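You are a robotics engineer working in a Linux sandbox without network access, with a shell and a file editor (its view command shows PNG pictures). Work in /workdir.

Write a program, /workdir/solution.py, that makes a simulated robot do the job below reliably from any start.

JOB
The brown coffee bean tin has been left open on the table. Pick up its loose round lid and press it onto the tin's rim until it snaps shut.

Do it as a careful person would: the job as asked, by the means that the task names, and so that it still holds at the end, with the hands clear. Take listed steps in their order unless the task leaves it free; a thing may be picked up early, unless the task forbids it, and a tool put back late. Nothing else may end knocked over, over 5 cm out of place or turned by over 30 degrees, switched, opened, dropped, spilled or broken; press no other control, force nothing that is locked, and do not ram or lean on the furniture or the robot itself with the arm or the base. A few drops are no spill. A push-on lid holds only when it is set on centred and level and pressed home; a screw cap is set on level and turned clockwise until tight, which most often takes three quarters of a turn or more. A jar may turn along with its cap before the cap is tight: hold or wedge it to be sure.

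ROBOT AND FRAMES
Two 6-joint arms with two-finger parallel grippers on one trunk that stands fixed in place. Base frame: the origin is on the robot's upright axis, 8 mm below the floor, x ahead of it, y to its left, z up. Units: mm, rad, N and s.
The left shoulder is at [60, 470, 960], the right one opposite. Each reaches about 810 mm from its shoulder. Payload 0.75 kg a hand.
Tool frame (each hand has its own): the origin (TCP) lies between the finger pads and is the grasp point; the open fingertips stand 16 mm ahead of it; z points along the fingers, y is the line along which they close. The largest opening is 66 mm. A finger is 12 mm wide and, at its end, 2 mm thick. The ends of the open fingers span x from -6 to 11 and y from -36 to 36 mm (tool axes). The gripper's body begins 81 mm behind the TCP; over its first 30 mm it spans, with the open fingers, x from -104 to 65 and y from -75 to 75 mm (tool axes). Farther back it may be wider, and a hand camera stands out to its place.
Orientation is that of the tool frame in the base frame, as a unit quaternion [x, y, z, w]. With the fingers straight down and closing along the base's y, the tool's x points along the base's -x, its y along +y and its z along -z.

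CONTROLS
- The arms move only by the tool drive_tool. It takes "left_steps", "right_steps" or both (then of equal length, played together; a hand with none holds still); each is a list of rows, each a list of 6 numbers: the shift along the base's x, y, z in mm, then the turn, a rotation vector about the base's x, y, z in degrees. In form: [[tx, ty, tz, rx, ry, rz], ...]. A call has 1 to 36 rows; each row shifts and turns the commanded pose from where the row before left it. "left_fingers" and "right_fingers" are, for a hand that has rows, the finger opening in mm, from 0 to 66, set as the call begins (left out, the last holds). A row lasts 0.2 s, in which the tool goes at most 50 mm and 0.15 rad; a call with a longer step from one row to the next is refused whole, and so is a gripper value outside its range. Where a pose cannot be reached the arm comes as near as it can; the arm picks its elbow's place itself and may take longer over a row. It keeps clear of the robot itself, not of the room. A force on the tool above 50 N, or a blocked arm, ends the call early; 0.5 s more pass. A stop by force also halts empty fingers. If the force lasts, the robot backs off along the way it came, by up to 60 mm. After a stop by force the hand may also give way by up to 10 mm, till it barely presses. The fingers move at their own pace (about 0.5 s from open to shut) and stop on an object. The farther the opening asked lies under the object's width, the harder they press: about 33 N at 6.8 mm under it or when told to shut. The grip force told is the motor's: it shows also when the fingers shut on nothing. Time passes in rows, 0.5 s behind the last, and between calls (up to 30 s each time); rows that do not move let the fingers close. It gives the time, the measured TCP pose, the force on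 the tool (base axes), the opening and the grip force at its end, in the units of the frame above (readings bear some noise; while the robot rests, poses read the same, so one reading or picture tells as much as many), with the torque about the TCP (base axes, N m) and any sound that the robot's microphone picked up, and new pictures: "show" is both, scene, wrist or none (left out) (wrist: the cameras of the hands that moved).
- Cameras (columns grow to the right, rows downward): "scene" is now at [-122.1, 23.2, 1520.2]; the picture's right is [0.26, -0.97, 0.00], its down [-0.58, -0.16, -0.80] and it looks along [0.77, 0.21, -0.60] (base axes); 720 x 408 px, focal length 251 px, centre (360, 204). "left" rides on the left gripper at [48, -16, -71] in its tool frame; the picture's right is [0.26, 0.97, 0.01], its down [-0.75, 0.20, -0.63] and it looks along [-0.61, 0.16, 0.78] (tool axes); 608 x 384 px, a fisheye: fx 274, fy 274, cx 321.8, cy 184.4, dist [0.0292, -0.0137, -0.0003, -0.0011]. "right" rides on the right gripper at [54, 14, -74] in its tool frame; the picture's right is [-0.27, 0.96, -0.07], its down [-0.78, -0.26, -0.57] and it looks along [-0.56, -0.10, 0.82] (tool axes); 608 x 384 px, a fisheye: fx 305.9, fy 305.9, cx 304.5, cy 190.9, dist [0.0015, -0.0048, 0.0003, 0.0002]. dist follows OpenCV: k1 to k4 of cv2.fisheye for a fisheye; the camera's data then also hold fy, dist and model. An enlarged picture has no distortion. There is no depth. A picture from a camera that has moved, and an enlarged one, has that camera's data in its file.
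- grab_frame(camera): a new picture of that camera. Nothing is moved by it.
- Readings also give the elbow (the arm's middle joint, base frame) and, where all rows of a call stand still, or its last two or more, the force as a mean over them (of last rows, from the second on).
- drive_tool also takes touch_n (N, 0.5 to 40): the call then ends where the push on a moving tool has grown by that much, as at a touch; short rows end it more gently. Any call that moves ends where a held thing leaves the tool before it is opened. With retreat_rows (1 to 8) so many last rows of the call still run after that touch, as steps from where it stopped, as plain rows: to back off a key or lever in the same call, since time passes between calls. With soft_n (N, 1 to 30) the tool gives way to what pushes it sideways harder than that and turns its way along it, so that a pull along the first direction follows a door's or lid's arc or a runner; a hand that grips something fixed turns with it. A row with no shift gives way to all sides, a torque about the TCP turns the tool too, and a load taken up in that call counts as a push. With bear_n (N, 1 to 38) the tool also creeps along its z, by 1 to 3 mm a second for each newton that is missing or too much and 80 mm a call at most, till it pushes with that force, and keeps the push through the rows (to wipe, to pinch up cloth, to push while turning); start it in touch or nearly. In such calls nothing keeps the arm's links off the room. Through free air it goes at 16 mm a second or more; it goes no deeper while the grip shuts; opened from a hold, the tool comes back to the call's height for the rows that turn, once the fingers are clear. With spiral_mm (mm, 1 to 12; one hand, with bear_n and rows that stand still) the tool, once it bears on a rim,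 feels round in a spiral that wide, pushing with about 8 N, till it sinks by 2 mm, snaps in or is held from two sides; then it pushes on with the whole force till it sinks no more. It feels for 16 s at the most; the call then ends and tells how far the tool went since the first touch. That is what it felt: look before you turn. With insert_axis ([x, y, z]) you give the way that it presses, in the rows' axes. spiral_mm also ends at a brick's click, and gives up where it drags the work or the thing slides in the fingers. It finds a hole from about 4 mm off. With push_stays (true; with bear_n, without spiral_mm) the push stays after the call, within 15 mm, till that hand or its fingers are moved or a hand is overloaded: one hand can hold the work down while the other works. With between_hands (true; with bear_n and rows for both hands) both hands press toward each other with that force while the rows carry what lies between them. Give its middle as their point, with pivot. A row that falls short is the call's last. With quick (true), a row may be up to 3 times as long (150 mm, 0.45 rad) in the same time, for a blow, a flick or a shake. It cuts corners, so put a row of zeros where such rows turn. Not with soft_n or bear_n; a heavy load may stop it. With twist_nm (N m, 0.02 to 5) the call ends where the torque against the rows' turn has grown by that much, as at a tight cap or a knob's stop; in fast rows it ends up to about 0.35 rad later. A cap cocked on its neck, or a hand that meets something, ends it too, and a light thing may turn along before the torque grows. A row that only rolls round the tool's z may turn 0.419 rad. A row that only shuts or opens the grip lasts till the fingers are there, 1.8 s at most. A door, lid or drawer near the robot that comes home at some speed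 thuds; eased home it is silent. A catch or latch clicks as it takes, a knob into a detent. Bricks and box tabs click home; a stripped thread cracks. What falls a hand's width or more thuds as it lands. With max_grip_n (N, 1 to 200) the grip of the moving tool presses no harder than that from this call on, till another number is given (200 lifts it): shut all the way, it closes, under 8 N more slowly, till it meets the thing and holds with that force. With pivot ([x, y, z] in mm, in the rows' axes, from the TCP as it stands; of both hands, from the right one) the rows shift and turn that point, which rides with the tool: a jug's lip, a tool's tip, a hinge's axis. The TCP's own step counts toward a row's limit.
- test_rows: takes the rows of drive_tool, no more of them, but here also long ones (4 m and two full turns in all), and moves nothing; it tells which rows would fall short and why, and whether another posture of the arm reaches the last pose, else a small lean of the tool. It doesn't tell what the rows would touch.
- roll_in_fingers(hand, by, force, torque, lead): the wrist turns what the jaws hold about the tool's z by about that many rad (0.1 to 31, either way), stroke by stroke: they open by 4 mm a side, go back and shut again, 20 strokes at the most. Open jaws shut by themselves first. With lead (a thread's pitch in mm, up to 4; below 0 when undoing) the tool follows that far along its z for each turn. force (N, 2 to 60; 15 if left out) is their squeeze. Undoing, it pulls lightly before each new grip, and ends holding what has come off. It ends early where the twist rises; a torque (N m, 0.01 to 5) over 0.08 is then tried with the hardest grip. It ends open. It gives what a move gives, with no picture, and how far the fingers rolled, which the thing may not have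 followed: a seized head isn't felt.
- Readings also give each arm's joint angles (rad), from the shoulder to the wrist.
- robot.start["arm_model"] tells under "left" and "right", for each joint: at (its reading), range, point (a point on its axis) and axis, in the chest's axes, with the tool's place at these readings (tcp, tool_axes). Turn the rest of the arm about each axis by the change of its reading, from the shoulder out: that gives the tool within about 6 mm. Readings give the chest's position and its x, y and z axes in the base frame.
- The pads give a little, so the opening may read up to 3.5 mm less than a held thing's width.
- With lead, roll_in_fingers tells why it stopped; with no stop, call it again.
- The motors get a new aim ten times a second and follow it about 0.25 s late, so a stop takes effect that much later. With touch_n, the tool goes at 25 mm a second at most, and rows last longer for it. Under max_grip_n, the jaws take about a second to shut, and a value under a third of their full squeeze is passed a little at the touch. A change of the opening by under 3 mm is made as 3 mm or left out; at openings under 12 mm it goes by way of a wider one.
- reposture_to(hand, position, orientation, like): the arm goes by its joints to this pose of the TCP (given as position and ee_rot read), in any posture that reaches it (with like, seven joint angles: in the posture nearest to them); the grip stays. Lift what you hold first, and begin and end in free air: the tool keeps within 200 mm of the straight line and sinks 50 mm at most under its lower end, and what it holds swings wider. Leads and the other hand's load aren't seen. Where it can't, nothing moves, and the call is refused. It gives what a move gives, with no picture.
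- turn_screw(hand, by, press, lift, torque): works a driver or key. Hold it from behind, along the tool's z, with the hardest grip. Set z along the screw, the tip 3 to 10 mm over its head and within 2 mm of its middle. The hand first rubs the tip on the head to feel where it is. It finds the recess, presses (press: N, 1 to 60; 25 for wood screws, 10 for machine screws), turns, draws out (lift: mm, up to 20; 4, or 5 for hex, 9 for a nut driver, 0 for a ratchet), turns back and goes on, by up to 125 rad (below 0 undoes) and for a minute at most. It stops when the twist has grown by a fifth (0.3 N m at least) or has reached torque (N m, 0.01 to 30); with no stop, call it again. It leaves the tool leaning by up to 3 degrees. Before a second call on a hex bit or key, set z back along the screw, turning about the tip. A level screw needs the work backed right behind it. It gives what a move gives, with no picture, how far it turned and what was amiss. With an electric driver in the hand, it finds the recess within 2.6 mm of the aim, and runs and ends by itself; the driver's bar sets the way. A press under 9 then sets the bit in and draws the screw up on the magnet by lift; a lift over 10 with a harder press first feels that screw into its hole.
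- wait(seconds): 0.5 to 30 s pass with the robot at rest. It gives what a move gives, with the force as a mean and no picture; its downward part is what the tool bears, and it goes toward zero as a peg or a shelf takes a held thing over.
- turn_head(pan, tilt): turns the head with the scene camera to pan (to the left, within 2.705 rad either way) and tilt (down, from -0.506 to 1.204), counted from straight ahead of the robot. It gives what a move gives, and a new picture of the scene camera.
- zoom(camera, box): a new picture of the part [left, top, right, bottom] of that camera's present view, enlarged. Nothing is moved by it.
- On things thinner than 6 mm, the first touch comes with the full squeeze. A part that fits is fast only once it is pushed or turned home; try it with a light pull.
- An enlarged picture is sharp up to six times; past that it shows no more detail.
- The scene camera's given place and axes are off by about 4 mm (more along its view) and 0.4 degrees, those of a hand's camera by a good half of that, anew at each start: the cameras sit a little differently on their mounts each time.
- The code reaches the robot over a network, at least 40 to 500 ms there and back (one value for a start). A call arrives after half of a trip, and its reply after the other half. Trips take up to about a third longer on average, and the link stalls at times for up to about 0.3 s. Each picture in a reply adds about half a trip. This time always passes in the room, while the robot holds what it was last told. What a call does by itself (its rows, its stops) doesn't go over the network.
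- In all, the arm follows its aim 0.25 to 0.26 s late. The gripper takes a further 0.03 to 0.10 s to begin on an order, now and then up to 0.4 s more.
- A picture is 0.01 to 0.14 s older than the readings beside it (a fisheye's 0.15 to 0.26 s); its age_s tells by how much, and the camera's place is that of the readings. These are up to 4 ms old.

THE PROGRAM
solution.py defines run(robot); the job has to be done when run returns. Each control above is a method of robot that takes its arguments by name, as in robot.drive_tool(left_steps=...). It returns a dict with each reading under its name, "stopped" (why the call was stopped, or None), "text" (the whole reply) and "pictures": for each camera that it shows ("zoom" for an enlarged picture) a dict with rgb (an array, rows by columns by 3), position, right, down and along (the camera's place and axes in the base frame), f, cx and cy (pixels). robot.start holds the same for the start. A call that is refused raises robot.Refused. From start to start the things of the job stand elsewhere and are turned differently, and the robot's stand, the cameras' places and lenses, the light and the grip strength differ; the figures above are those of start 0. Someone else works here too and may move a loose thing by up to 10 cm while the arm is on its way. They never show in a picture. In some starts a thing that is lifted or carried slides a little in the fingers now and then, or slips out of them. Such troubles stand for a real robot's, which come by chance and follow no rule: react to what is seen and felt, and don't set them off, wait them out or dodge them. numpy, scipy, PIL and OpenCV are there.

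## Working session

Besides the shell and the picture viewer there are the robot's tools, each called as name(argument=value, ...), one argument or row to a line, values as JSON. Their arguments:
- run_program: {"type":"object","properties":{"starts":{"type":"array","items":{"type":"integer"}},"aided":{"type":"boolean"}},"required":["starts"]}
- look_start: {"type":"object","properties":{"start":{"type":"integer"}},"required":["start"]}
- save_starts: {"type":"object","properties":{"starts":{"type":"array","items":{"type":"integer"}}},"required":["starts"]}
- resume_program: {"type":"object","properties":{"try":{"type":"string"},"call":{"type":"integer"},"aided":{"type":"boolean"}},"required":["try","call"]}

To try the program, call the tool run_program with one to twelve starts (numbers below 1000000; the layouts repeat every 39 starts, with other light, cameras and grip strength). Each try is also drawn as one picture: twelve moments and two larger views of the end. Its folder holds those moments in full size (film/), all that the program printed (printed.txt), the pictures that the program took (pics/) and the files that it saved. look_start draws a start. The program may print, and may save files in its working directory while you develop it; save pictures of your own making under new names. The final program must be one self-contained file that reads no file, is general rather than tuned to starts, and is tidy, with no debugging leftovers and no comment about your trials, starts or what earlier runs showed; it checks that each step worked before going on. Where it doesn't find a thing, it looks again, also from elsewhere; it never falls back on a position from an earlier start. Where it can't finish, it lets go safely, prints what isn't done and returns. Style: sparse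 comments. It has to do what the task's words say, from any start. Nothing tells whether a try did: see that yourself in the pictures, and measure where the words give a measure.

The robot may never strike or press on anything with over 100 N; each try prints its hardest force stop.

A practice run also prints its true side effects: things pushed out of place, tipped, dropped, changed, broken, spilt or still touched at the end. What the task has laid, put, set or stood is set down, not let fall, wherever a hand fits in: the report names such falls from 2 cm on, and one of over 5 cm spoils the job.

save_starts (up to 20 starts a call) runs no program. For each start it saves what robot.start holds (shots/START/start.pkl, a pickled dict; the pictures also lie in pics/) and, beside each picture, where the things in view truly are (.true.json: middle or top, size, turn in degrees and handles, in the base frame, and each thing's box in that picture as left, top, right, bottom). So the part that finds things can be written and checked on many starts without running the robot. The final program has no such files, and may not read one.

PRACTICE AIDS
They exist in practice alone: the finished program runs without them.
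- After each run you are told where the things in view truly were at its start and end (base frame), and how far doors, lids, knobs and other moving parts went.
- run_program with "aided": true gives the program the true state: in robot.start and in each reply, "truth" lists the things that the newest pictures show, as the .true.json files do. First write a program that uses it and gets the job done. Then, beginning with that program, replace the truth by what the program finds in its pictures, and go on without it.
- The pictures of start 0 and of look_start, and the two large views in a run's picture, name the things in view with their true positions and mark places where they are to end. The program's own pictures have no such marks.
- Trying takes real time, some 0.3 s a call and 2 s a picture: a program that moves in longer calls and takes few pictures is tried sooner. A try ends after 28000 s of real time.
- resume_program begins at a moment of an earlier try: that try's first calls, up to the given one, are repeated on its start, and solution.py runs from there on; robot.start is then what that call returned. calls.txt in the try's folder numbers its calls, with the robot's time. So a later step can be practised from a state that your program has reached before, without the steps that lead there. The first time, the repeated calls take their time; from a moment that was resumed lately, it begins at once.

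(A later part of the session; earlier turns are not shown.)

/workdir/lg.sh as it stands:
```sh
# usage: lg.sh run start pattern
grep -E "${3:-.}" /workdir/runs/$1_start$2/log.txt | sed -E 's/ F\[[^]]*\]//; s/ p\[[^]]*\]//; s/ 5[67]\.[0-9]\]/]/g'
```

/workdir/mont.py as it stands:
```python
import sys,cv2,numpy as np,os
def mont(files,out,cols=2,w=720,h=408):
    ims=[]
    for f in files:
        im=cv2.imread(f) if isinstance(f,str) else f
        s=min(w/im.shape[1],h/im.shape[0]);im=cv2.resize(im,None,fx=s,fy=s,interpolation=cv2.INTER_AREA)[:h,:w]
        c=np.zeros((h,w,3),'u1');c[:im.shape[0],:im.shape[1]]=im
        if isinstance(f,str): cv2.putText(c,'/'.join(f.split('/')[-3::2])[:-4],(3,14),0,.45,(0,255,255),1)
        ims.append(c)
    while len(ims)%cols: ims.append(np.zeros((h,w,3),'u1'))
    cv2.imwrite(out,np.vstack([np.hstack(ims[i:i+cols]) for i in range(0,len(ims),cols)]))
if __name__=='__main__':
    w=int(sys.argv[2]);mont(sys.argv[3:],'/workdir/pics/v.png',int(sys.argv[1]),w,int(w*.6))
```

```bash
cd /workdir && for s in 3 4; do echo == $s; sh lg.sh 028 $s '.' | cut -c1-220 | head -52; done
```

```text
== 3
#7 on tin [-10.4 9.8 6.4] [0.5 11.9] 0.57 0.99 0.80 || lid[502, -32, 726]/0 tin[474, -205, 778]/0
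#7 survey 0.00 [468.4 -203.8 824.7] 0.97 [498.5 -31.0 718.6] 82.80 [666.2 195.3 827.7] || lid[502, -32, 726]/0 tin[474, -205, 778]/0
#11 slide r err[-0.2 0.3 0.1] w0.0 | 80.33 82.80 0.75 [-59.0 56.7 -0.0] [0.3 0.8 0.1 0.3 -0.1 0.1] || lid[502, -32, 726]/0 tin[474, -205, 778]/0
#14 touch r err[-1.0 0.2 0.8] w0.0 | [-1.0 0.2 3.7] || lid[502, -32, 726]/0 tin[474, -205, 778]/0
#19 SETBACK the lid is not where it was || lid[495, -35, 726]/0 tin[474, -205, 778]/0
#22 on tin [-10.2 9.9 6.5] [0.5 11.9] 0.54 0.99 0.81 || lid[495, -35, 726]/0 tin[474, -205, 778]/0
#22 survey 0.00 [468.3 -203.9 824.7] 0.95 [490.9 -33.9 718.5] 75.53 [666.2 195.3 827.7] || lid[495, -35, 726]/0 tin[474, -205, 778]/0
#26 slide r err[0.2 1.2 0.9] w0.0 | 71.50 75.53 1.00 [-51.8 55.9 -0.0] [0.6 0.8 0.1 -0.8 -0.1 -0.5] || lid[495, -35, 726]/0 tin[474, -205, 778]/0
#29 touch r err[1.7 0.9 0.8] w0.0 | [1.7 0.9 3.2] || lid[495, -35, 726]/0 tin[474, -205, 778]/0
#34 SETBACK the lid is not where it was || lid[489, -27, 726]/0 tin[474, -205, 778]/0
#37 on tin [-10.7 8.7 6.6] [-0.1 10.4] 0.56 1.00 0.79 || lid[489, -27, 726]/0 tin[474, -205, 778]/0
#37 survey 0.00 [468.3 -203.9 824.7] 0.94 [485.0 -25.8 718.8] 68.83 [666.2 195.3 827.7] || lid[489, -27, 726]/0 tin[474, -205, 778]/0
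#41 slide r err[1.6 -2.6 -1.1] w0.0 | 66.74 68.83 0.83 [-45.1 55.2 -0.0] [0.2 0.9 0.1 0.4 -0.1 0.2] || lid[489, -27, 726]/0 tin[474, -205, 778]/0
#44 touch r err[0.1 0.1 0.5] w0.0 | [0.1 0.1 3.3] || lid[489, -27, 726]/0 tin[474, -205, 778]/0
#49 SETBACK the lid is not where it was || lid[484, -26, 726]/0 tin[474, -205, 778]/0
#52 on tin [-10.2 9.9 6.5] [0.5 11.9] 0.55 0.99 0.80 || lid[484, -26, 726]/0 tin[474, -205, 778]/0
#52 survey 0.00 [468.3 -203.9 824.7] 0.91 [480.3 -24.4 718.7] 64.02 [666.2 195.3 827.7] || lid[484, -26, 726]/0 tin[474, -205, 778]/0
#56 slide r err[-2.0 -1.1 -1.7] w0.0 | 61.78 64.02 0.83 [-40.3 54.7 -0.0] [0.3 0.8 0.1 0.4 -0.1 -0.0] || lid[484, -26, 726]/0 tin[474, -205, 778]/0
#60 touch r err[0.7 0.4 0.7] w0.0 | [0.7 0.4 3.2] || lid[484, -26, 726]/0 tin[474, -205, 778]/0
#65 SETBACK the lid is not where it was || lid[479, -24, 726]/0 tin[474, -205, 778]/0
#68 on tin [-10.3 9.9 6.4] [0.5 11.9] 0.57 0.99 0.81 || lid[479, -24, 726]/0 tin[474, -205, 778]/0
#68 survey 0.00 [468.3 -203.9 824.7] 0.94 [474.9 -23.1 718.8] 58.49 [666.2 195.3 827.7] || lid[479, -24, 726]/0 tin[474, -205, 778]/0
#72 slide r err[1.1 -0.2 -0.8] w0.0 | 55.81 58.49 0.83 [-34.8 54.1 -0.0] [0.2 0.8 0.2 0.5 -0.2 0.2] || lid[479, -24, 726]/0 tin[474, -205, 778]/0
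#75 touch r err[0.1 -1.5 0.6] w0.0 | [0.1 -1.5 3.0] || lid[479, -24, 726]/0 tin[474, -205, 778]/0
#80 SETBACK the lid is not where it was || lid[477, -22, 726]/0 tin[474, -205, 778]/0
#83 on tin [-6.0 7.0 5.5] [3.8 5.7] 0.54 1.00 0.80 || lid[477, -22, 726]/0 tin[474, -205, 778]/0
#83 survey 0.00 [468.3 -203.9 824.7] 0.95 [473.5 -21.1 718.7] 56.83 [666.2 195.3 827.7] || lid[477, -22, 726]/0 tin[474, -205, 778]/0
#87 slide r err[0.9 0.8 1.3] w0.0 | 54.40 56.83 0.83 [-33.2 53.9 -0.0] [0.2 0.8 0.1 0.6 -0.1 0.3] || lid[477, -22, 726]/0 tin[474, -205, 778]/0
#90 touch r err[-0.3 -0.2 0.6] w0.0 | [-0.3 -0.2 3.1] || lid[477, -22, 726]/0 tin[474, -205, 778]/0
#95 SETBACK the lid is not where it was || lid[483, -21, 726]/0 tin[474, -205, 778]/0
#98 on tin [-10.3 9.9 6.4] [0.5 11.9] 0.54 0.99 0.81 || lid[483, -21, 726]/0 tin[474, -205, 778]/0
#98 survey 0.00 [468.3 -203.9 824.7] 0.94 [479.2 -19.8 718.8] 62.43 [666.2 195.3 827.7] || lid[483, -21, 726]/0 tin[474, -205, 778]/0
#102 slide r err[-1.1 0.3 -1.9] w0.0 | 60.09 62.43 0.83 [-38.8 54.5 -0.0] [0.3 0.8 0.1 0.3 -0.1 -0.0] || lid[483, -21, 726]/0 tin[474, -205, 778]/0
#105 touch r err[1.4 0.7 0.6] w0.0 | [1.4 0.7 3.3] || lid[483, -21, 726]/0 tin[474, -205, 778]/0
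#110 SETBACK the lid is not where it was || lid[482, -19, 726]/0 tin[474, -205, 778]/0
#113 on tin [-10.3 9.9 6.5] [0.5 11.9] 0.55 0.99 0.81 || lid[482, -19, 726]/0 tin[474, -205, 778]/0
#113 survey 0.00 [468.3 -203.9 824.7] 0.91 [478.4 -17.4 718.6] 61.36 [666.2 195.3 827.7] || lid[482, -19, 726]/0 tin[474, -205, 778]/0
#117 slide r err[0.0 -1.8 -0.6] w0.0 | 58.81 61.36 0.83 [-37.7 54.4 -0.0] [0.2 0.8 0.1 0.4 -0.1 0.1] || lid[482, -19, 726]/0 tin[474, -205, 778]/0
#121 touch r err[0.3 -0.4 0.8] w0.0 | [0.3 -0.4 3.2] || lid[482, -19, 726]/0 tin[474, -205, 778]/0
#126 SETBACK the lid is not where it was || lid[486, -17, 726]/0 tin[474, -205, 778]/0
#129 on tin [-10.2 9.9 6.5] [0.4 11.9] 0.55 0.99 0.81 || lid[486, -17, 726]/0 tin[474, -205, 778]/0
#129 survey 0.00 [468.3 -203.9 824.7] 0.95 [482.6 -16.1 718.6] 65.37 [666.2 195.3 827.7] || lid[486, -17, 726]/0 tin[474, -205, 778]/0
#133 slide r err[-2.0 -1.5 -1.6] w0.0 | 63.22 65.37 0.83 [-41.7 54.8 -0.0] [0.1 0.9 0.2 0.7 -0.2 0.4] || lid[486, -17, 726]/0 tin[474, -205, 778]/0
#136 touch r err[0.4 0.4 0.8] w0.0 | [0.4 0.4 3.1] || lid[486, -17, 726]/0 tin[474, -205, 778]/0
#141 SETBACK the lid is not where it was || lid[487, -11, 726]/0 tin[474, -205, 778]/0
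#144 on tin [-10.3 9.8 6.5] [0.5 11.9] 0.57 0.99 0.81 || lid[487, -11, 726]/0 tin[474, -205, 778]/0
#144 survey 0.00 [468.3 -203.8 824.7] 0.95 [483.5 -10.2 718.6] 65.67 [666.2 195.3 827.7] || lid[487, -11, 726]/0 tin[474, -205, 778]/0
#148 slide r err[-1.6 -1.3 -2.2] w0.0 | 63.46 65.67 0.83 [-44.7 30.0 -0.0] [0.1 0.8 0.1 0.6 -0.2 0.4] || lid[487, -11, 726]/0 tin[474, -205, 778]/0
#151 touch r err[-0.6 0.6 0.3] w0.0 | [-0.6 0.6 2.3] || lid[487, -11, 726]/0 tin[474, -205, 778]/0
#156 SETBACK the lid is not where it was || lid[484, -9, 726]/0 tin[474, -205, 778]/0
#159 on tin [-10.2 9.9 6.5] [0.5 11.9] 0.54 0.99 0.82 || lid[484, -9, 726]/0 tin[474, -205, 778]/0
#159 survey 0.00 [468.3 -203.9 824.7] 0.95 [480.5 -7.5 718.7] 62.32 [666.2 195.3 827.7] || lid[484, -9, 726]/0 tin[474, -205, 778]/0
== 4
#7 on tin [-10.8 8.1 6.6] [-0.5 10.4] 0.58 1.00 0.88 || tin[442, -218, 777]/0
#7 survey 0.00 [449.9 -207.5 829.7] 0.99 [439.9 -7.9 724.9] 69.57 [638.9 231.8 832.7] || tin[442, -218, 777]/0
#11 slide r err[-1.2 -0.1 -1.4] w0.0 | 68.55 69.57 1.00 [-52.6 22.7 0.0] [0.2 0.9 -0.2 -2.6 -1.2 -0.4] || lid[433, -19, 725]/0 tin[442, -218, 777]/0
#14 touch r err[1.8 1.4 0.6] w0.0 | [1.8 1.4 4.0] || lid[436, -17, 725]/0 tin[442, -218, 777]/0
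#19 after r err[0.3 0.3 0.5] w0.0 | 27.52 || lid[393, 3, 725]/0 tin[442, -218, 777]/0
#23 on tin [-11.1 8.3 6.8] [-0.7 10.9] 0.58 1.00 0.88 || lid[393, 3, 725]/0 tin[442, -218, 777]/0
#23 survey 0.00 [449.8 -207.5 829.7] 0.98 [399.8 13.3 724.5] 27.81 [635.6 231.6 832.7] || lid[393, 3, 725]/0 tin[442, -218, 777]/0
#25 confirm [-0.0 -0.1 -0.0] 0.84 0.80 || lid[393, 3, 725]/0 tin[442, -218, 777]/0
#28 near r err[-1.0 -1.2 -0.8] w31.8 | 24.00 54.00 [-2.8 -3.6 2.5] [0.6 1.1 -2.6 -5.8 3.6 -1.6] || lid[393, 3, 725]/0 tin[442, -218, 777]/0
#30 around r err[-2.1 -0.7 -1.4] w31.8 |  || lid[393, 3, 725]/0 tin[442, -218, 777]/0
#33 lifted r err[0.9 0.8 1.5] w10.7 |  || lid[421, 19, 767]/24 tin[442, -218, 777]/0
#35 confirm [0.0 0.0 -0.0] 0.99 0.83 || lid[455, -226, 908]/9 tin[442, -218, 777]/0
#36 tin r err[0.7 -1.2 -1.1] w10.7 | [9.9 -9.4 -17.7] [-4.5 -4.6] 0.52 [-20.1 6.0 45.5] [-20.7 5.3 47.3] [0.0 57.3 1.7] 0.71 || lid[455, -226, 908]/9 tin[442, -218, 777]/0
#38 tin r err[1.3 -0.4 0.0] w10.7 | [-8.3 2.9 1.7] [-1.1 -4.1] 0.79 [-20.1 6.0 45.5] [-20.1 1.5 45.0] [-2.3 57.0 5.1] 0.77 || lid[440, -225, 845]/6 tin[442, -217, 777]/0
#39 over r err[2.0 -1.5 7.4] w10.7 | -9.00 || lid[433, -224, 839]/11 tin[437, -217, 777]/0
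#41 in r err[1.3 -0.5 7.3] w10.7 | 0 || lid[437, -219, 839]/12 tin[442, -212, 777]/0
#44 open r err[-0.2 -0.1 1.6] w40.0 | 0 || lid[411, -269, 818]/36 tin[443, -210, 777]/0
#48 askew r err[-0.3 0.1 -0.1] w0.0 | [0.9 -2.4 -6.0] 0.84 [4.1 -0.6 5.4] [0.9 -2.7] 0.92 [4.0 -0.7 0.0] || lid[425, -297, 725]/180 tin[443, -209, 777]/0
#52 on tin [-10.4 9.2 6.5] [-0.0 12.2] 0.57 0.99 0.89 || lid[425, -297, 725]/180 tin[443, -209, 777]/0
#52 survey 0.00 [451.3 -199.3 829.7] 0.92 [434.7 -288.0 724.2] 49.39 [638.6 231.8 832.7] || lid[425, -297, 725]/180 tin[443, -209, 777]/0
#56 slide r err[-1.5 0.2 -1.8] w0.0 | 49.39 49.39 0.00 [-31.4 -1.4 -0.0] [0.9 1.0 -0.0 -1.5 -1.8 0.3] || lid[425, -297, 725]/180 tin[443, -209, 777]/0
#62 touch r err[-1.3 0.2 1.0] w0.0 | [-1.3 0.2 -8.5] || lid[428, -295, 725]/180 tin[443, -209, 777]/0
#67 after r err[0.6 -0.3 0.1] w0.0 | 23.15 || lid[399, -296, 725]/180 tin[443, -209, 777]/0
#71 on tin [-10.3 9.2 6.5] [0.1 12.2] 0.58 1.00 0.89 || lid[399, -296, 725]/180 tin[443, -209, 777]/0
#71 survey 0.00 [451.3 -199.3 829.7] 1.00 [408.2 -286.4 724.8] 23.02 [635.5 231.6 832.7] || lid[399, -296, 725]/180 tin[443, -209, 777]/0
#73 confirm [0.0 -0.1 -0.0] 0.90 0.96 || lid[399, -296, 725]/180 tin[443, -209, 777]/0
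#76 near r err[-2.0 -0.8 -0.6] w31.8 | 24.00 54.00 [-3.5 -4.5 2.2] [2.8 0.5 -2.4 -4.5 2.2 -0.5] || lid[399, -296, 725]/180 tin[443, -209, 777]/0
#78 around r err[0.4 -1.4 0.4] w31.8 |  || lid[399, -296, 725]/180 tin[443, -209, 777]/0
#81 lifted r err[1.0 -0.5 -0.1] w10.7 |  || lid[427, -279, 768]/162 tin[452, -196, 777]/0
#83 confirm [8.9 14.6 0.0] 1.00 0.85 || lid[461, -226, 906]/177 tin[452, -195, 777]/0
#83 SETBACK things have been moved || lid[461, -226, 906]/177 tin[452, -195, 777]/0
#86 survey 0.00 [460.1 -184.6 829.7] 0.98 None None [635.5 231.6 832.7] || lid[322, -477, 1035]/87 tin[452, -195, 777]/0
#88 confirm [0.0 -0.1 -0.0] 0.99 0.82 || lid[459, -204, 902]/176 tin[452, -195, 777]/0
#89 tin r err[0.4 1.4 0.2] w10.7 | [-2.6 2.2 4.9] [-3.7 -5.0] 0.61 [-20.1 6.0 45.5] [-7.2 9.4 46.8] [0.8 57.3 -1.7] 0.78 || lid[458, -204, 902]/176 tin[452, -195, 777]/0
#91 tin r err[-0.2 -0.0 0.4] w10.7 | [-8.3 5.7 -0.7] [1.3 1.0] 0.92 [-20.1 6.0 45.5] [-7.6 9.1 47.4] [0.4 57.2 -2.3] 0.80 || lid[447, -207, 866]/165 tin[452, -195, 777]/0
#92 over r err[1.7 -0.1 2.0] w10.7 | -9.00 || lid[441, -201, 848]/166 tin[453, -194, 777]/0
#94 in r err[0.5 -0.7 2.1] w10.7 | 0 || lid[445, -197, 849]/166 tin[456, -190, 777]/0
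#97 open r err[0.3 -0.0 0.2] w40.0 | 0 || lid[444, -198, 841]/180 tin[457, -189, 777]/0
#101 askew r err[-0.8 1.1 -0.5] w0.0 | [5.8 -0.0 1.4] 0.98 [-1.4 3.9 7.0] [-1.0 -0.4] 0.86 [-1.2 1.5 0.0] || lid[444, -198, 841]/180 tin[457, -189, 777]/0
#104 on tin [-5.9 -12.7 6.5] [0.7 -2.6] 0.94 1.00 0.38 || lid[444, -198, 841]/180 tin[457, -189, 777]/0
#104 survey 0.00 [464.5 -178.3 829.7] 0.98 None None [635.5 231.6 832.7] || lid[444, -198, 841]/180 tin[457, -189, 777]/0
#107 on tin [-5.0 -13.0 4.6] [-0.1 -1.1] 0.94 1.00 0.36 || lid[444, -198, 841]/180 tin[457, -189, 777]/0
#107 survey 0.35 [462.4 -177.5 829.7] 0.94 [552.8 -233.3 725.8] 169.84 [632.5 231.5 832.7] || lid[444, -198, 841]/180 tin[457, -189, 777]/0
#109 SETBACK the lid is not where it was || lid[444, -198, 841]/180 tin[457, -189, 777]/0
#113 on tin [-6.5 -12.3 6.6] [-0.0 -2.0] 0.94 1.00 0.37 || lid[444, -198, 841]/180 tin[457, -189, 777]/0
#113 survey 0.00 [464.5 -178.3 829.7] 0.98 None None [635.5 231.6 832.7] || lid[444, -198, 841]/180 tin[457, -189, 777]/0
#116 on tin [-5.0 -13.0 4.6] [-0.1 -1.0] 0.96 1.00 0.37 || lid[444, -198, 841]/180 tin[457, -189, 777]/0
#116 survey 0.35 [462.4 -177.6 829.7] 0.97 [554.0 -233.6 725.8] 171.06 [632.5 231.5 832.7] || lid[444, -198, 841]/180 tin[457, -189, 777]/0
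#118 SETBACK the lid is not where it was || lid[444, -198, 841]/180 tin[457, -189, 777]/0
#122 on tin [-6.6 -12.3 6.6] [-0.1 -2.0] 0.94 1.00 0.38 || lid[444, -198, 841]/180 tin[457, -189, 777]/0
#122 survey 0.00 [464.5 -178.3 829.7] 1.00 None None [632.5 231.5 832.7] || lid[444, -198, 841]/180 tin[457, -189, 777]/0
#125 on tin [-5.0 -13.0 4.6] [-0.1 -1.1] 0.96 1.00 0.36 || lid[444, -198, 841]/180 tin[457, -189, 777]/0
```

```bash
cd /workdir && for s in 2 5 6 7 8 9 21 36; do echo == $s; sh lg.sh 028 $s '[0-9] (lifted|tin|over|in|open|askew|pushed|pressed|SETBACK|droop|straighten) ' | cut -c1-200; done
```

```text
== 2
#33 lifted r err[0.1 0.2 0.5] w10.9 |  || lid[465, 31, 771]/30 tin[504, -212, 787]/0
#36 tin r err[-3.0 1.6 -3.3] w10.9 | [1.8 -1.7 -6.2] [0.6 0.9] 0.91 [-20.1 6.0 45.5] [-15.6 4.5 48.8] [-0.4 57.2 3.2] 0.72 || lid[505, -231, 916]/12 tin[504, -212, 787]/0
#38 tin r err[-1.7 0.2 -2.3] w10.9 | [2.2 2.1 -2.7] [-1.1 -1.3] 0.64 [-20.1 6.0 45.5] [-20.1 6.0 45.5] [-0.0 57.3 -0.0] 0.30 || lid[491, -214, 861]/4 tin[504, -212, 787]/0
#39 over r err[1.9 -1.4 6.4] w11.2 | -9.00 || lid[491, -207, 852]/7 tin[506, -206, 787]/0
#41 in r err[-0.0 -0.0 3.0] w11.2 | 0 || lid[495, -202, 851]/10 tin[509, -199, 787]/0
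#44 open r err[0.9 0.0 0.1] w40.3 | 0 || lid[495, -202, 848]/12 tin[509, -199, 787]/0
#48 askew r err[-1.5 0.6 0.5] w0.0 | [1.5 10.4 2.3] 0.71 [-11.8 0.7 7.8] [-10.9 -5.3] 0.32 [-13.8 -2.3 0.0] || lid[495, -202, 848]/12 tin[509, -199, 787]/0
#50 pushed r err[0.7 1.1 3.0] w0.0 |  || lid[512, -197, 844]/1 tin[512, -198, 787]/0
#66 pressed r err[1.1 -1.2 0.0] w0.0 | 15 [1.1 -1.2 2.8] || lid[515, -196, 842]/0 tin[515, -196, 787]/0
== 5
#33 lifted r err[-0.2 -0.2 -0.9] w11.4 |  || lid[404, 96, 768]/17 tin[558, -135, 776]/0
#36 tin r err[-1.7 -1.6 -0.8] w11.4 | [0.6 0.3 0.0] [-0.2 0.6] 0.86 [-24.1 6.0 43.0] [-21.7 11.4 43.2] [3.0 57.0 -5.1] 0.88 || lid[554, -166, 911]/3 tin[558, -135, 776]/0
#38 tin r err[-0.4 -1.7 -0.9] w11.3 | [-1.2 -1.9 -0.6] [-0.7 -0.8] 0.87 [-24.1 6.0 43.0] [-21.9 10.9 43.2] [1.8 57.0 -5.6] 0.85 || lid[546, -128, 864]/15 tin[558, -135, 776]/0
#39 over r err[0.2 -1.0 0.8] w11.3 | -9.00 || lid[545, -130, 846]/16 tin[559, -135, 776]/0
#41 in r err[1.3 -0.5 0.4] w11.3 | 0 || lid[553, -131, 845]/16 tin[563, -133, 776]/0
#44 open r err[2.4 -0.5 1.4] w40.3 | 0 || lid[555, -131, 837]/10 tin[563, -133, 776]/0
#48 askew r err[-0.5 -0.4 0.2] w0.0 | [0.2 1.0 2.2] 0.86 [-7.6 0.9 6.1] [-9.3 1.7] 0.93 [-10.4 1.7 0.0] || lid[555, -131, 837]/10 tin[563, -133, 776]/0
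#50 pushed r err[-0.6 -0.1 -1.2] w0.0 |  || lid[565, -134, 833]/1 tin[565, -134, 776]/0
#67 pressed r err[-0.6 0.4 0.1] w0.0 | 22 [-0.6 0.4 2.5] || lid[566, -133, 831]/0 tin[566, -133, 776]/0
== 6
#34 lifted r err[0.6 0.4 0.1] w11.4 |  || lid[433, 29, 775]/18 tin[596, -148, 780]/0
#36 SETBACK things have been moved || lid[559, -225, 920]/2 tin[596, -148, 780]/0
#42 tin r err[-0.7 -0.2 -1.2] w11.1 | [2.7 5.2 -4.3] [0.9 0.8] 0.87 [-20.1 6.0 45.5] [-14.8 5.5 47.8] [-0.0 57.3 2.1] 0.70 || lid[587, -174, 913]/7 tin[596, -148, 780]/0
#44 tin r err[-1.4 1.1 1.0] w11.1 | [-0.8 -1.3 3.4] [1.5 1.1] 0.95 [-20.1 6.0 45.5] [-13.6 5.0 46.8] [-1.2 57.2 2.3] 0.86 || lid[584, -142, 863]/7 tin[596, -148, 780]/0
#45 over r err[-0.2 -1.2 0.9] w11.1 | -9.00 || lid[585, -146, 846]/7 tin[596, -147, 780]/0
#47 in r err[0.7 -0.6 -1.1] w11.1 | 0 || lid[593, -146, 845]/7 tin[602, -147, 780]/0
#50 open r err[-0.2 0.0 1.3] w40.2 | 0 || lid[594, -145, 841]/10 tin[602, -147, 780]/0
#54 askew r err[-1.0 -0.5 0.3] w0.0 | [7.7 1.6 -0.4] 1.00 [-13.1 0.1 9.8] [-11.0 0.8] 0.97 [-14.9 0.8 0.0] || lid[594, -145, 841]/10 tin[602, -147, 780]/0
#56 pushed r err[-0.2 -1.4 -1.2] w0.0 |  || lid[608, -147, 838]/3 tin[607, -147, 780]/0
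#74 pressed r err[0.1 2.2 -0.0] w0.0 | 22 [0.1 2.2 -1.6] || lid[608, -146, 835]/0 tin[608, -146, 780]/0
== 7
#33 lifted r err[-1.1 1.2 1.3] w11.0 |  || lid[488, 48, 762]/20 tin[475, -265, 773]/0
#36 tin r err[0.5 0.4 0.3] w11.0 | [-2.9 -1.1 -3.5] [0.3 0.2] 0.90 [-15.8 6.0 48.2] [-15.7 6.5 47.5] [-0.2 57.3 -0.2] 0.63 || lid[484, -287, 906]/9 tin[475, -265, 773]/0
#38 tin r err[0.1 -0.5 1.1] w11.0 | [-1.0 -0.6 1.7] [-0.2 -0.6] 0.97 [-15.8 6.0 48.2] [-15.8 6.1 51.3] [0.7 57.3 0.9] 0.62 || lid[462, -272, 855]/6 tin[475, -265, 773]/0
#39 over r err[0.0 -0.3 1.6] w11.0 | -9.00 || lid[463, -275, 838]/6 tin[475, -265, 773]/0
#41 in r err[1.0 -2.5 0.0] w11.0 | 0 || lid[470, -273, 837]/7 tin[478, -267, 773]/0
#44 open r err[-0.2 1.1 0.6] w39.8 | 0 || lid[469, -272, 834]/11 tin[478, -267, 773]/0
#48 askew r err[-0.0 -0.0 0.5] w0.0 | [3.4 -2.7 -2.3] 1.00 [-7.3 -2.1 8.5] [-8.9 -5.6] 1.00 [-10.6 -5.2 0.0] || lid[469, -272, 834]/11 tin[478, -267, 773]/0
#50 pushed r err[-0.3 1.2 0.4] w0.0 |  || lid[480, -265, 830]/2 tin[479, -266, 773]/1
#69 pressed r err[-0.3 -1.0 -1.0] w0.0 | 26 [-0.3 -1.0 1.9] || lid[478, -266, 828]/0 tin[478, -266, 773]/0
== 8
#34 lifted r err[-0.1 1.0 1.7] w11.2 |  || lid[495, 75, 770]/14 tin[622, -239, 781]/0
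#37 tin r err[-0.3 -0.1 -1.7] w10.9 | [-8.9 -5.3 3.3] [-0.4 0.0] 0.85 [-2.0 6.0 52.3] [-3.1 3.7] [-0.5 57.2 2.3] 0.73 || lid[617, -240, 907]/7 tin[622, -239, 781]/0
#39 tin r err[-0.4 -0.2 -0.3] w10.9 | [-2.5 -2.8 -2.5] [-0.6 -0.1] 0.97 [-2.0 6.0 52.3] [0.8 4.5 52.3] [-0.3 57.3 2.2] 0.97 || lid[609, -238, 867]/6 tin[622, -239, 781]/0
#40 over r err[-0.0 0.6 -0.2] w10.9 | -9.00 || lid[608, -244, 845]/6 tin[622, -239, 781]/0
#42 in r err[-0.4 -1.1 -0.7] w10.9 | 0 || lid[615, -244, 844]/6 tin[622, -239, 781]/0
#45 open r err[0.3 -0.2 1.1] w40.0 | 0 || lid[615, -244, 842]/11 tin[622, -238, 781]/0
#49 askew r err[-0.0 0.5 0.9] w0.0 | [-1.3 -0.4 0.5] 0.96 [-10.1 -6.4 9.8] [-8.5 -6.9] 0.97 [-11.4 -8.8 0.0] || lid[615, -244, 842]/11 tin[622, -238, 781]/0
#51 pushed r err[0.3 -0.2 -0.1] w0.0 |  || lid[627, -236, 838]/0 tin[627, -236, 781]/0
#67 pressed r err[0.3 -0.1 -0.2] w0.0 | 18 [0.3 -0.1 -0.3] || lid[629, -235, 836]/0 tin[629, -235, 781]/0
== 9
#33 lifted r err[0.1 -0.5 1.3] w10.8 |  || lid[498, 47, 775]/19 tin[650, -208, 785]/0
#36 tin r err[1.0 -1.5 -0.6] w10.8 | [-2.0 -0.2 0.7] [0.2 0.1] 0.91 [-11.3 6.0 49.9] [-8.0 5.8 51.1] [1.5 57.3 0.8] 0.62 || lid[643, -224, 916]/5 tin[650, -208, 785]/0
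#38 tin r err[-0.8 0.2 0.3] w10.8 | [-2.2 -2.6 0.3] [-0.6 0.1] 0.89 [-11.3 6.0 49.9] [-8.3 6.7 52.1] [0.8 57.3 -0.9] 0.89 || lid[636, -208, 872]/10 tin[650, -208, 785]/0
#39 over r err[-0.3 0.1 -0.3] w10.8 | -9.00 || lid[634, -210, 851]/10 tin[650, -208, 785]/0
#41 in r err[-1.0 1.1 -1.2] w10.8 | 0 || lid[640, -209, 850]/10 tin[650, -208, 785]/0
#44 open r err[-0.3 1.0 -0.8] w39.9 | 0 || lid[640, -208, 846]/11 tin[650, -208, 785]/0
#48 askew r err[-0.1 1.1 0.3] w0.0 | [-0.2 -0.6 -1.5] 0.99 [-13.0 -1.1 9.9] [-11.1 -0.9] 1.00 [-15.2 -1.2 0.0] || lid[640, -208, 846]/11 tin[650, -208, 785]/0
#50 pushed r err[-1.0 0.9 0.5] w0.0 |  || lid[655, -207, 841]/1 tin[654, -208, 785]/0
#67 pressed r err[-1.1 1.2 -0.1] w0.0 | 18 [-1.1 1.2 -2.3] || lid[658, -206, 840]/0 tin[658, -206, 785]/0
== 21
#50 lifted r err[0.5 0.5 0.9] w11.2 |  || lid[526, 54, 770]/13 tin[692, -197, 781]/0
#53 tin r err[3.0 -0.5 0.5] w11.2 | [0.4 -3.3 -0.8] [-0.4 0.0] 0.91 [2.0 6.0 52.5] [2.2 6.6 53.5] [-0.3 57.3 -1.5] 0.81 || lid[681, -198, 917]/3 tin[692, -197, 781]/0
#55 tin r err[-0.6 -0.1 -1.4] w11.2 | [-1.9 -0.6 0.6] [-1.2 -0.3] 0.95 [2.0 6.0 52.5] [2.4 8.0 52.7] [0.9 57.2 -2.8] 0.82 || lid[679, -202, 868]/12 tin[692, -197, 781]/0
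#56 over r err[0.2 0.3 0.2] w11.2 | -9.00 || lid[677, -202, 850]/12 tin[692, -197, 781]/0
#58 in r err[0.4 0.3 0.3] w11.2 | 0 || lid[684, -200, 850]/13 tin[692, -197, 781]/0
#61 open r err[-1.0 0.2 -0.6] w40.3 | 0 || lid[687, -199, 842]/9 tin[692, -197, 781]/0
#65 askew r err[-1.7 -0.4 -1.2] w0.0 | [-2.4 1.5 -1.5] 0.88 [-12.3 -7.8 8.1] [-8.9 -4.6] 0.97 [-12.5 -8.3 0.0] || lid[687, -199, 842]/9 tin[692, -197, 781]/0
#67 pushed r err[0.2 0.5 -0.3] w0.0 |  || lid[695, -196, 838]/0 tin[695, -196, 781]/0
#82 pressed r err[1.6 0.7 -0.1] w0.0 | 9 [1.6 0.7 -0.5] || lid[696, -194, 837]/0 tin[696, -194, 781]/0
== 36
#33 lifted l err[-0.3 0.0 1.3] w11.0 |  || lid[614, 235, 767]/6 tin[426, 38, 786]/0
#36 tin l err[-1.1 0.4 2.0] w11.0 | [-7.9 -0.1 3.5] [1.4 -0.6] 0.93 [2.0 -6.0 53.8] [2.4 -4.3 54.9] [-2.1 -57.3 0.7] 0.85 || lid[422, 51, 917]/5 tin[426, 38, 786]/0
#38 tin l err[0.2 0.7 0.3] w11.0 | [-0.9 4.8 -1.7] [-0.9 0.5] 0.95 [2.0 -6.0 53.8] [2.7 -6.8 51.4] [-0.1 -57.3 -1.2] 0.88 || lid[419, 50, 874]/10 tin[426, 38, 786]/0
#39 over l err[-2.4 -1.0 0.1] w11.0 | -9.00 || lid[416, 53, 853]/11 tin[426, 38, 786]/0
#41 in l err[0.7 0.1 0.0] w11.0 | 0 || lid[422, 48, 853]/11 tin[426, 38, 786]/0
#44 open l err[-0.7 0.0 -1.4] w40.0 | 0 || lid[424, 48, 847]/11 tin[426, 38, 786]/0
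#48 askew l err[-1.5 0.3 -0.2] w0.0 | [-1.1 3.8 0.2] 0.96 [-4.8 13.0 8.3] [-2.7 10.1] 0.97 [-4.2 14.4 0.0] || lid[424, 48, 847]/11 tin[426, 38, 786]/0
#50 pushed l err[0.8 1.2 -0.1] w0.0 |  || lid[426, 38, 842]/0 tin[426, 38, 786]/0
#68 pressed l err[-0.9 0.2 0.0] w0.0 | 22 [-0.9 0.2 2.3] || lid[426, 39, 841]/0 tin[426, 39, 786]/0
```

```bash
cd /workdir && python3 mont.py 3 608 runs/028_start4/fit0{26,28,36,38,48,89,91}.jpg runs/028_start2/fit0{36,38,48}.jpg runs/028_start5/fit0{36,38}.jpg
```

```text
(no output)
```

View /workdir/pics/v.png

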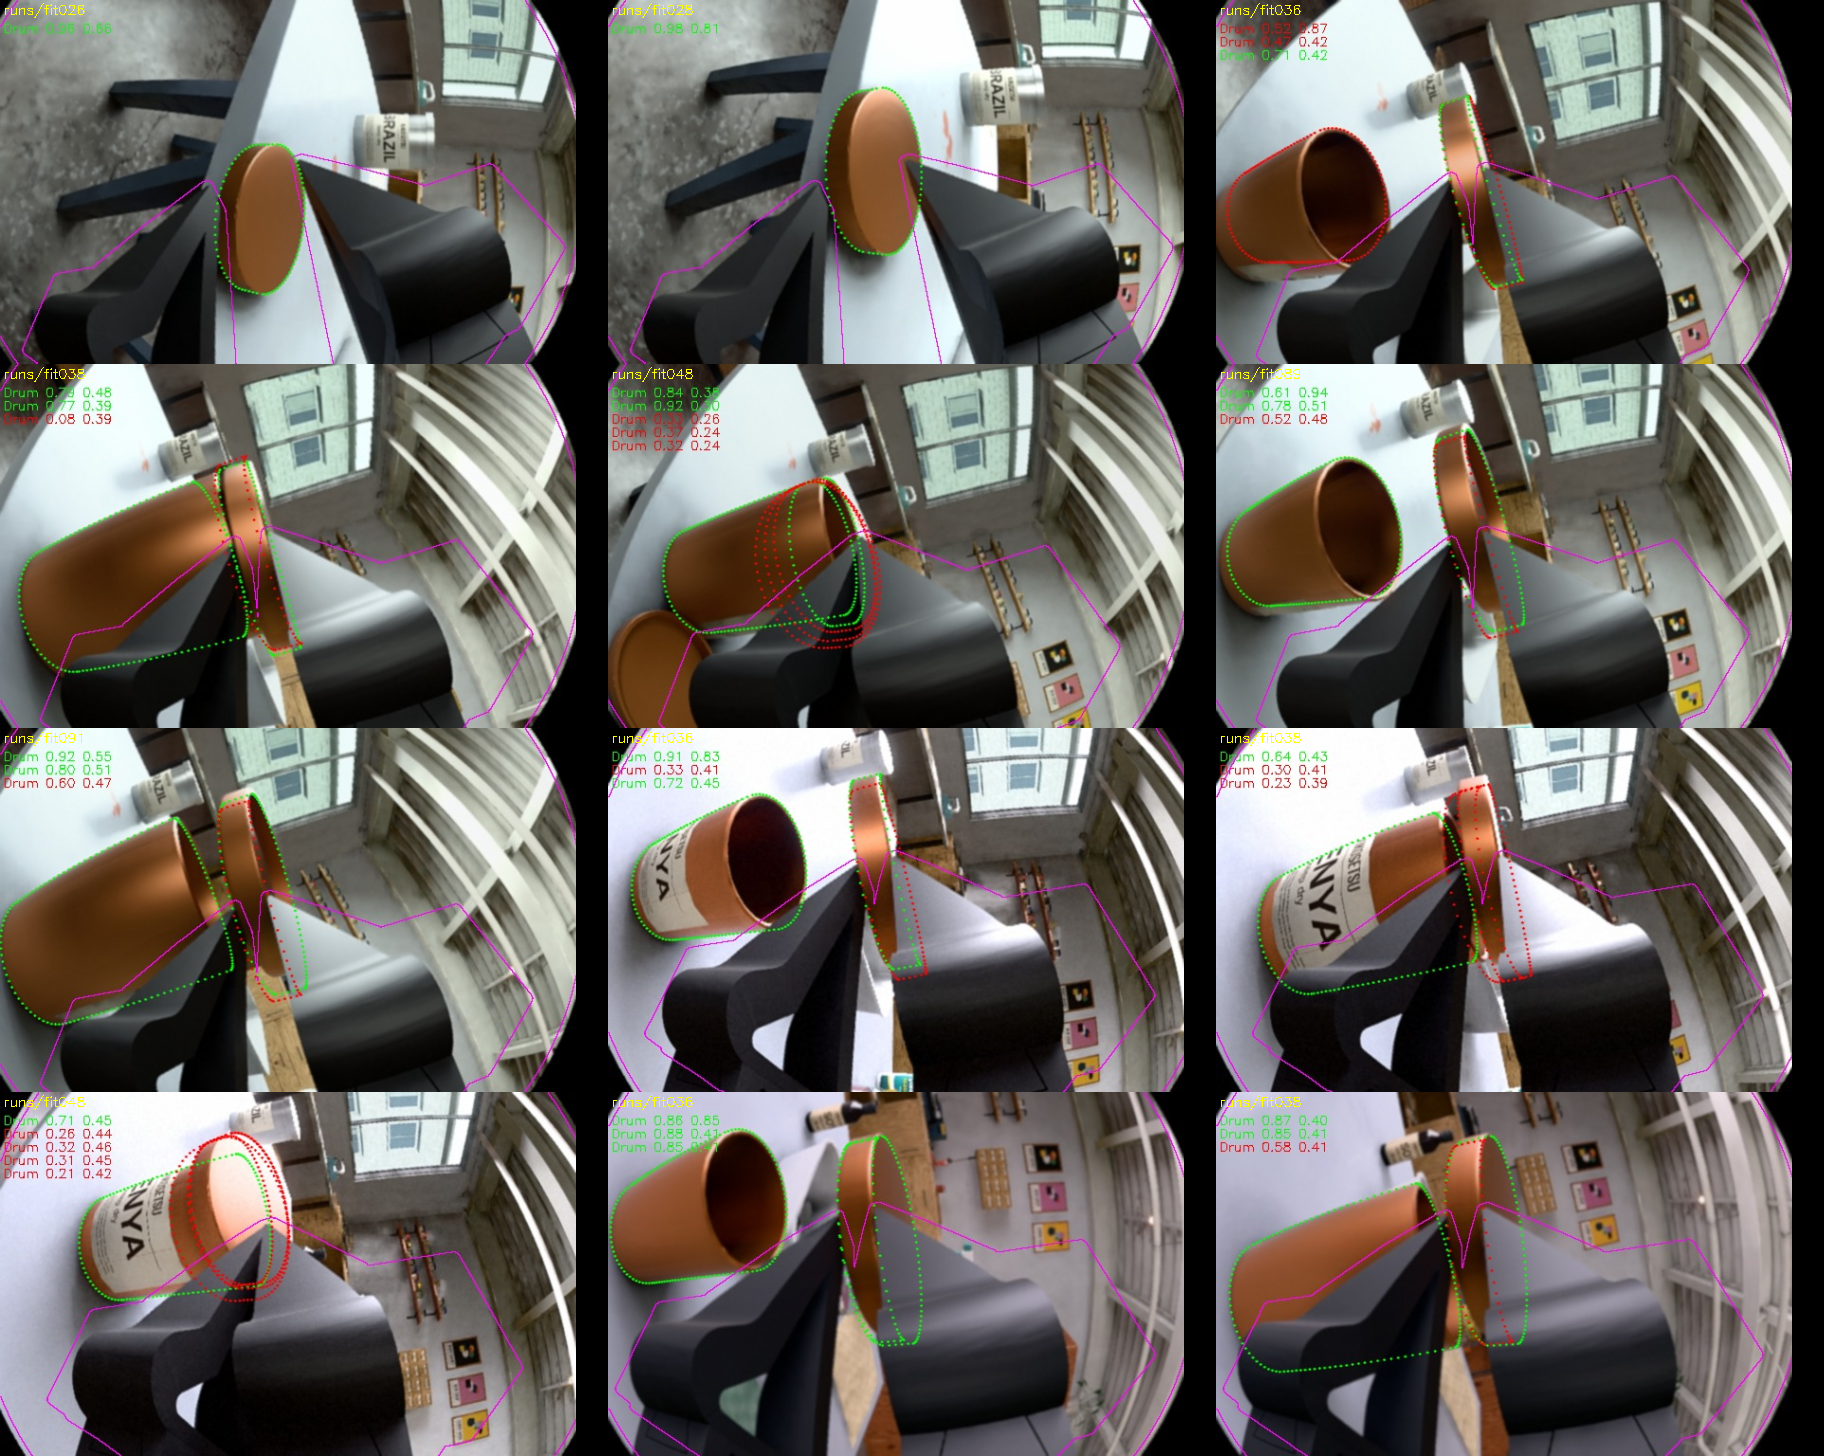

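```bash
cd /workdir && python3 mont.py 3 608 runs/028_start4/fit0{11,56,76,25,73,35,83}.jpg runs/028_start4/fit104.jpg runs/028_start4/fit106.jpg runs/028_start2/fit035.jpg runs/028_start36/fit035.jpg runs/028_start21/fit052.jpg
```

```text
(no output)
```

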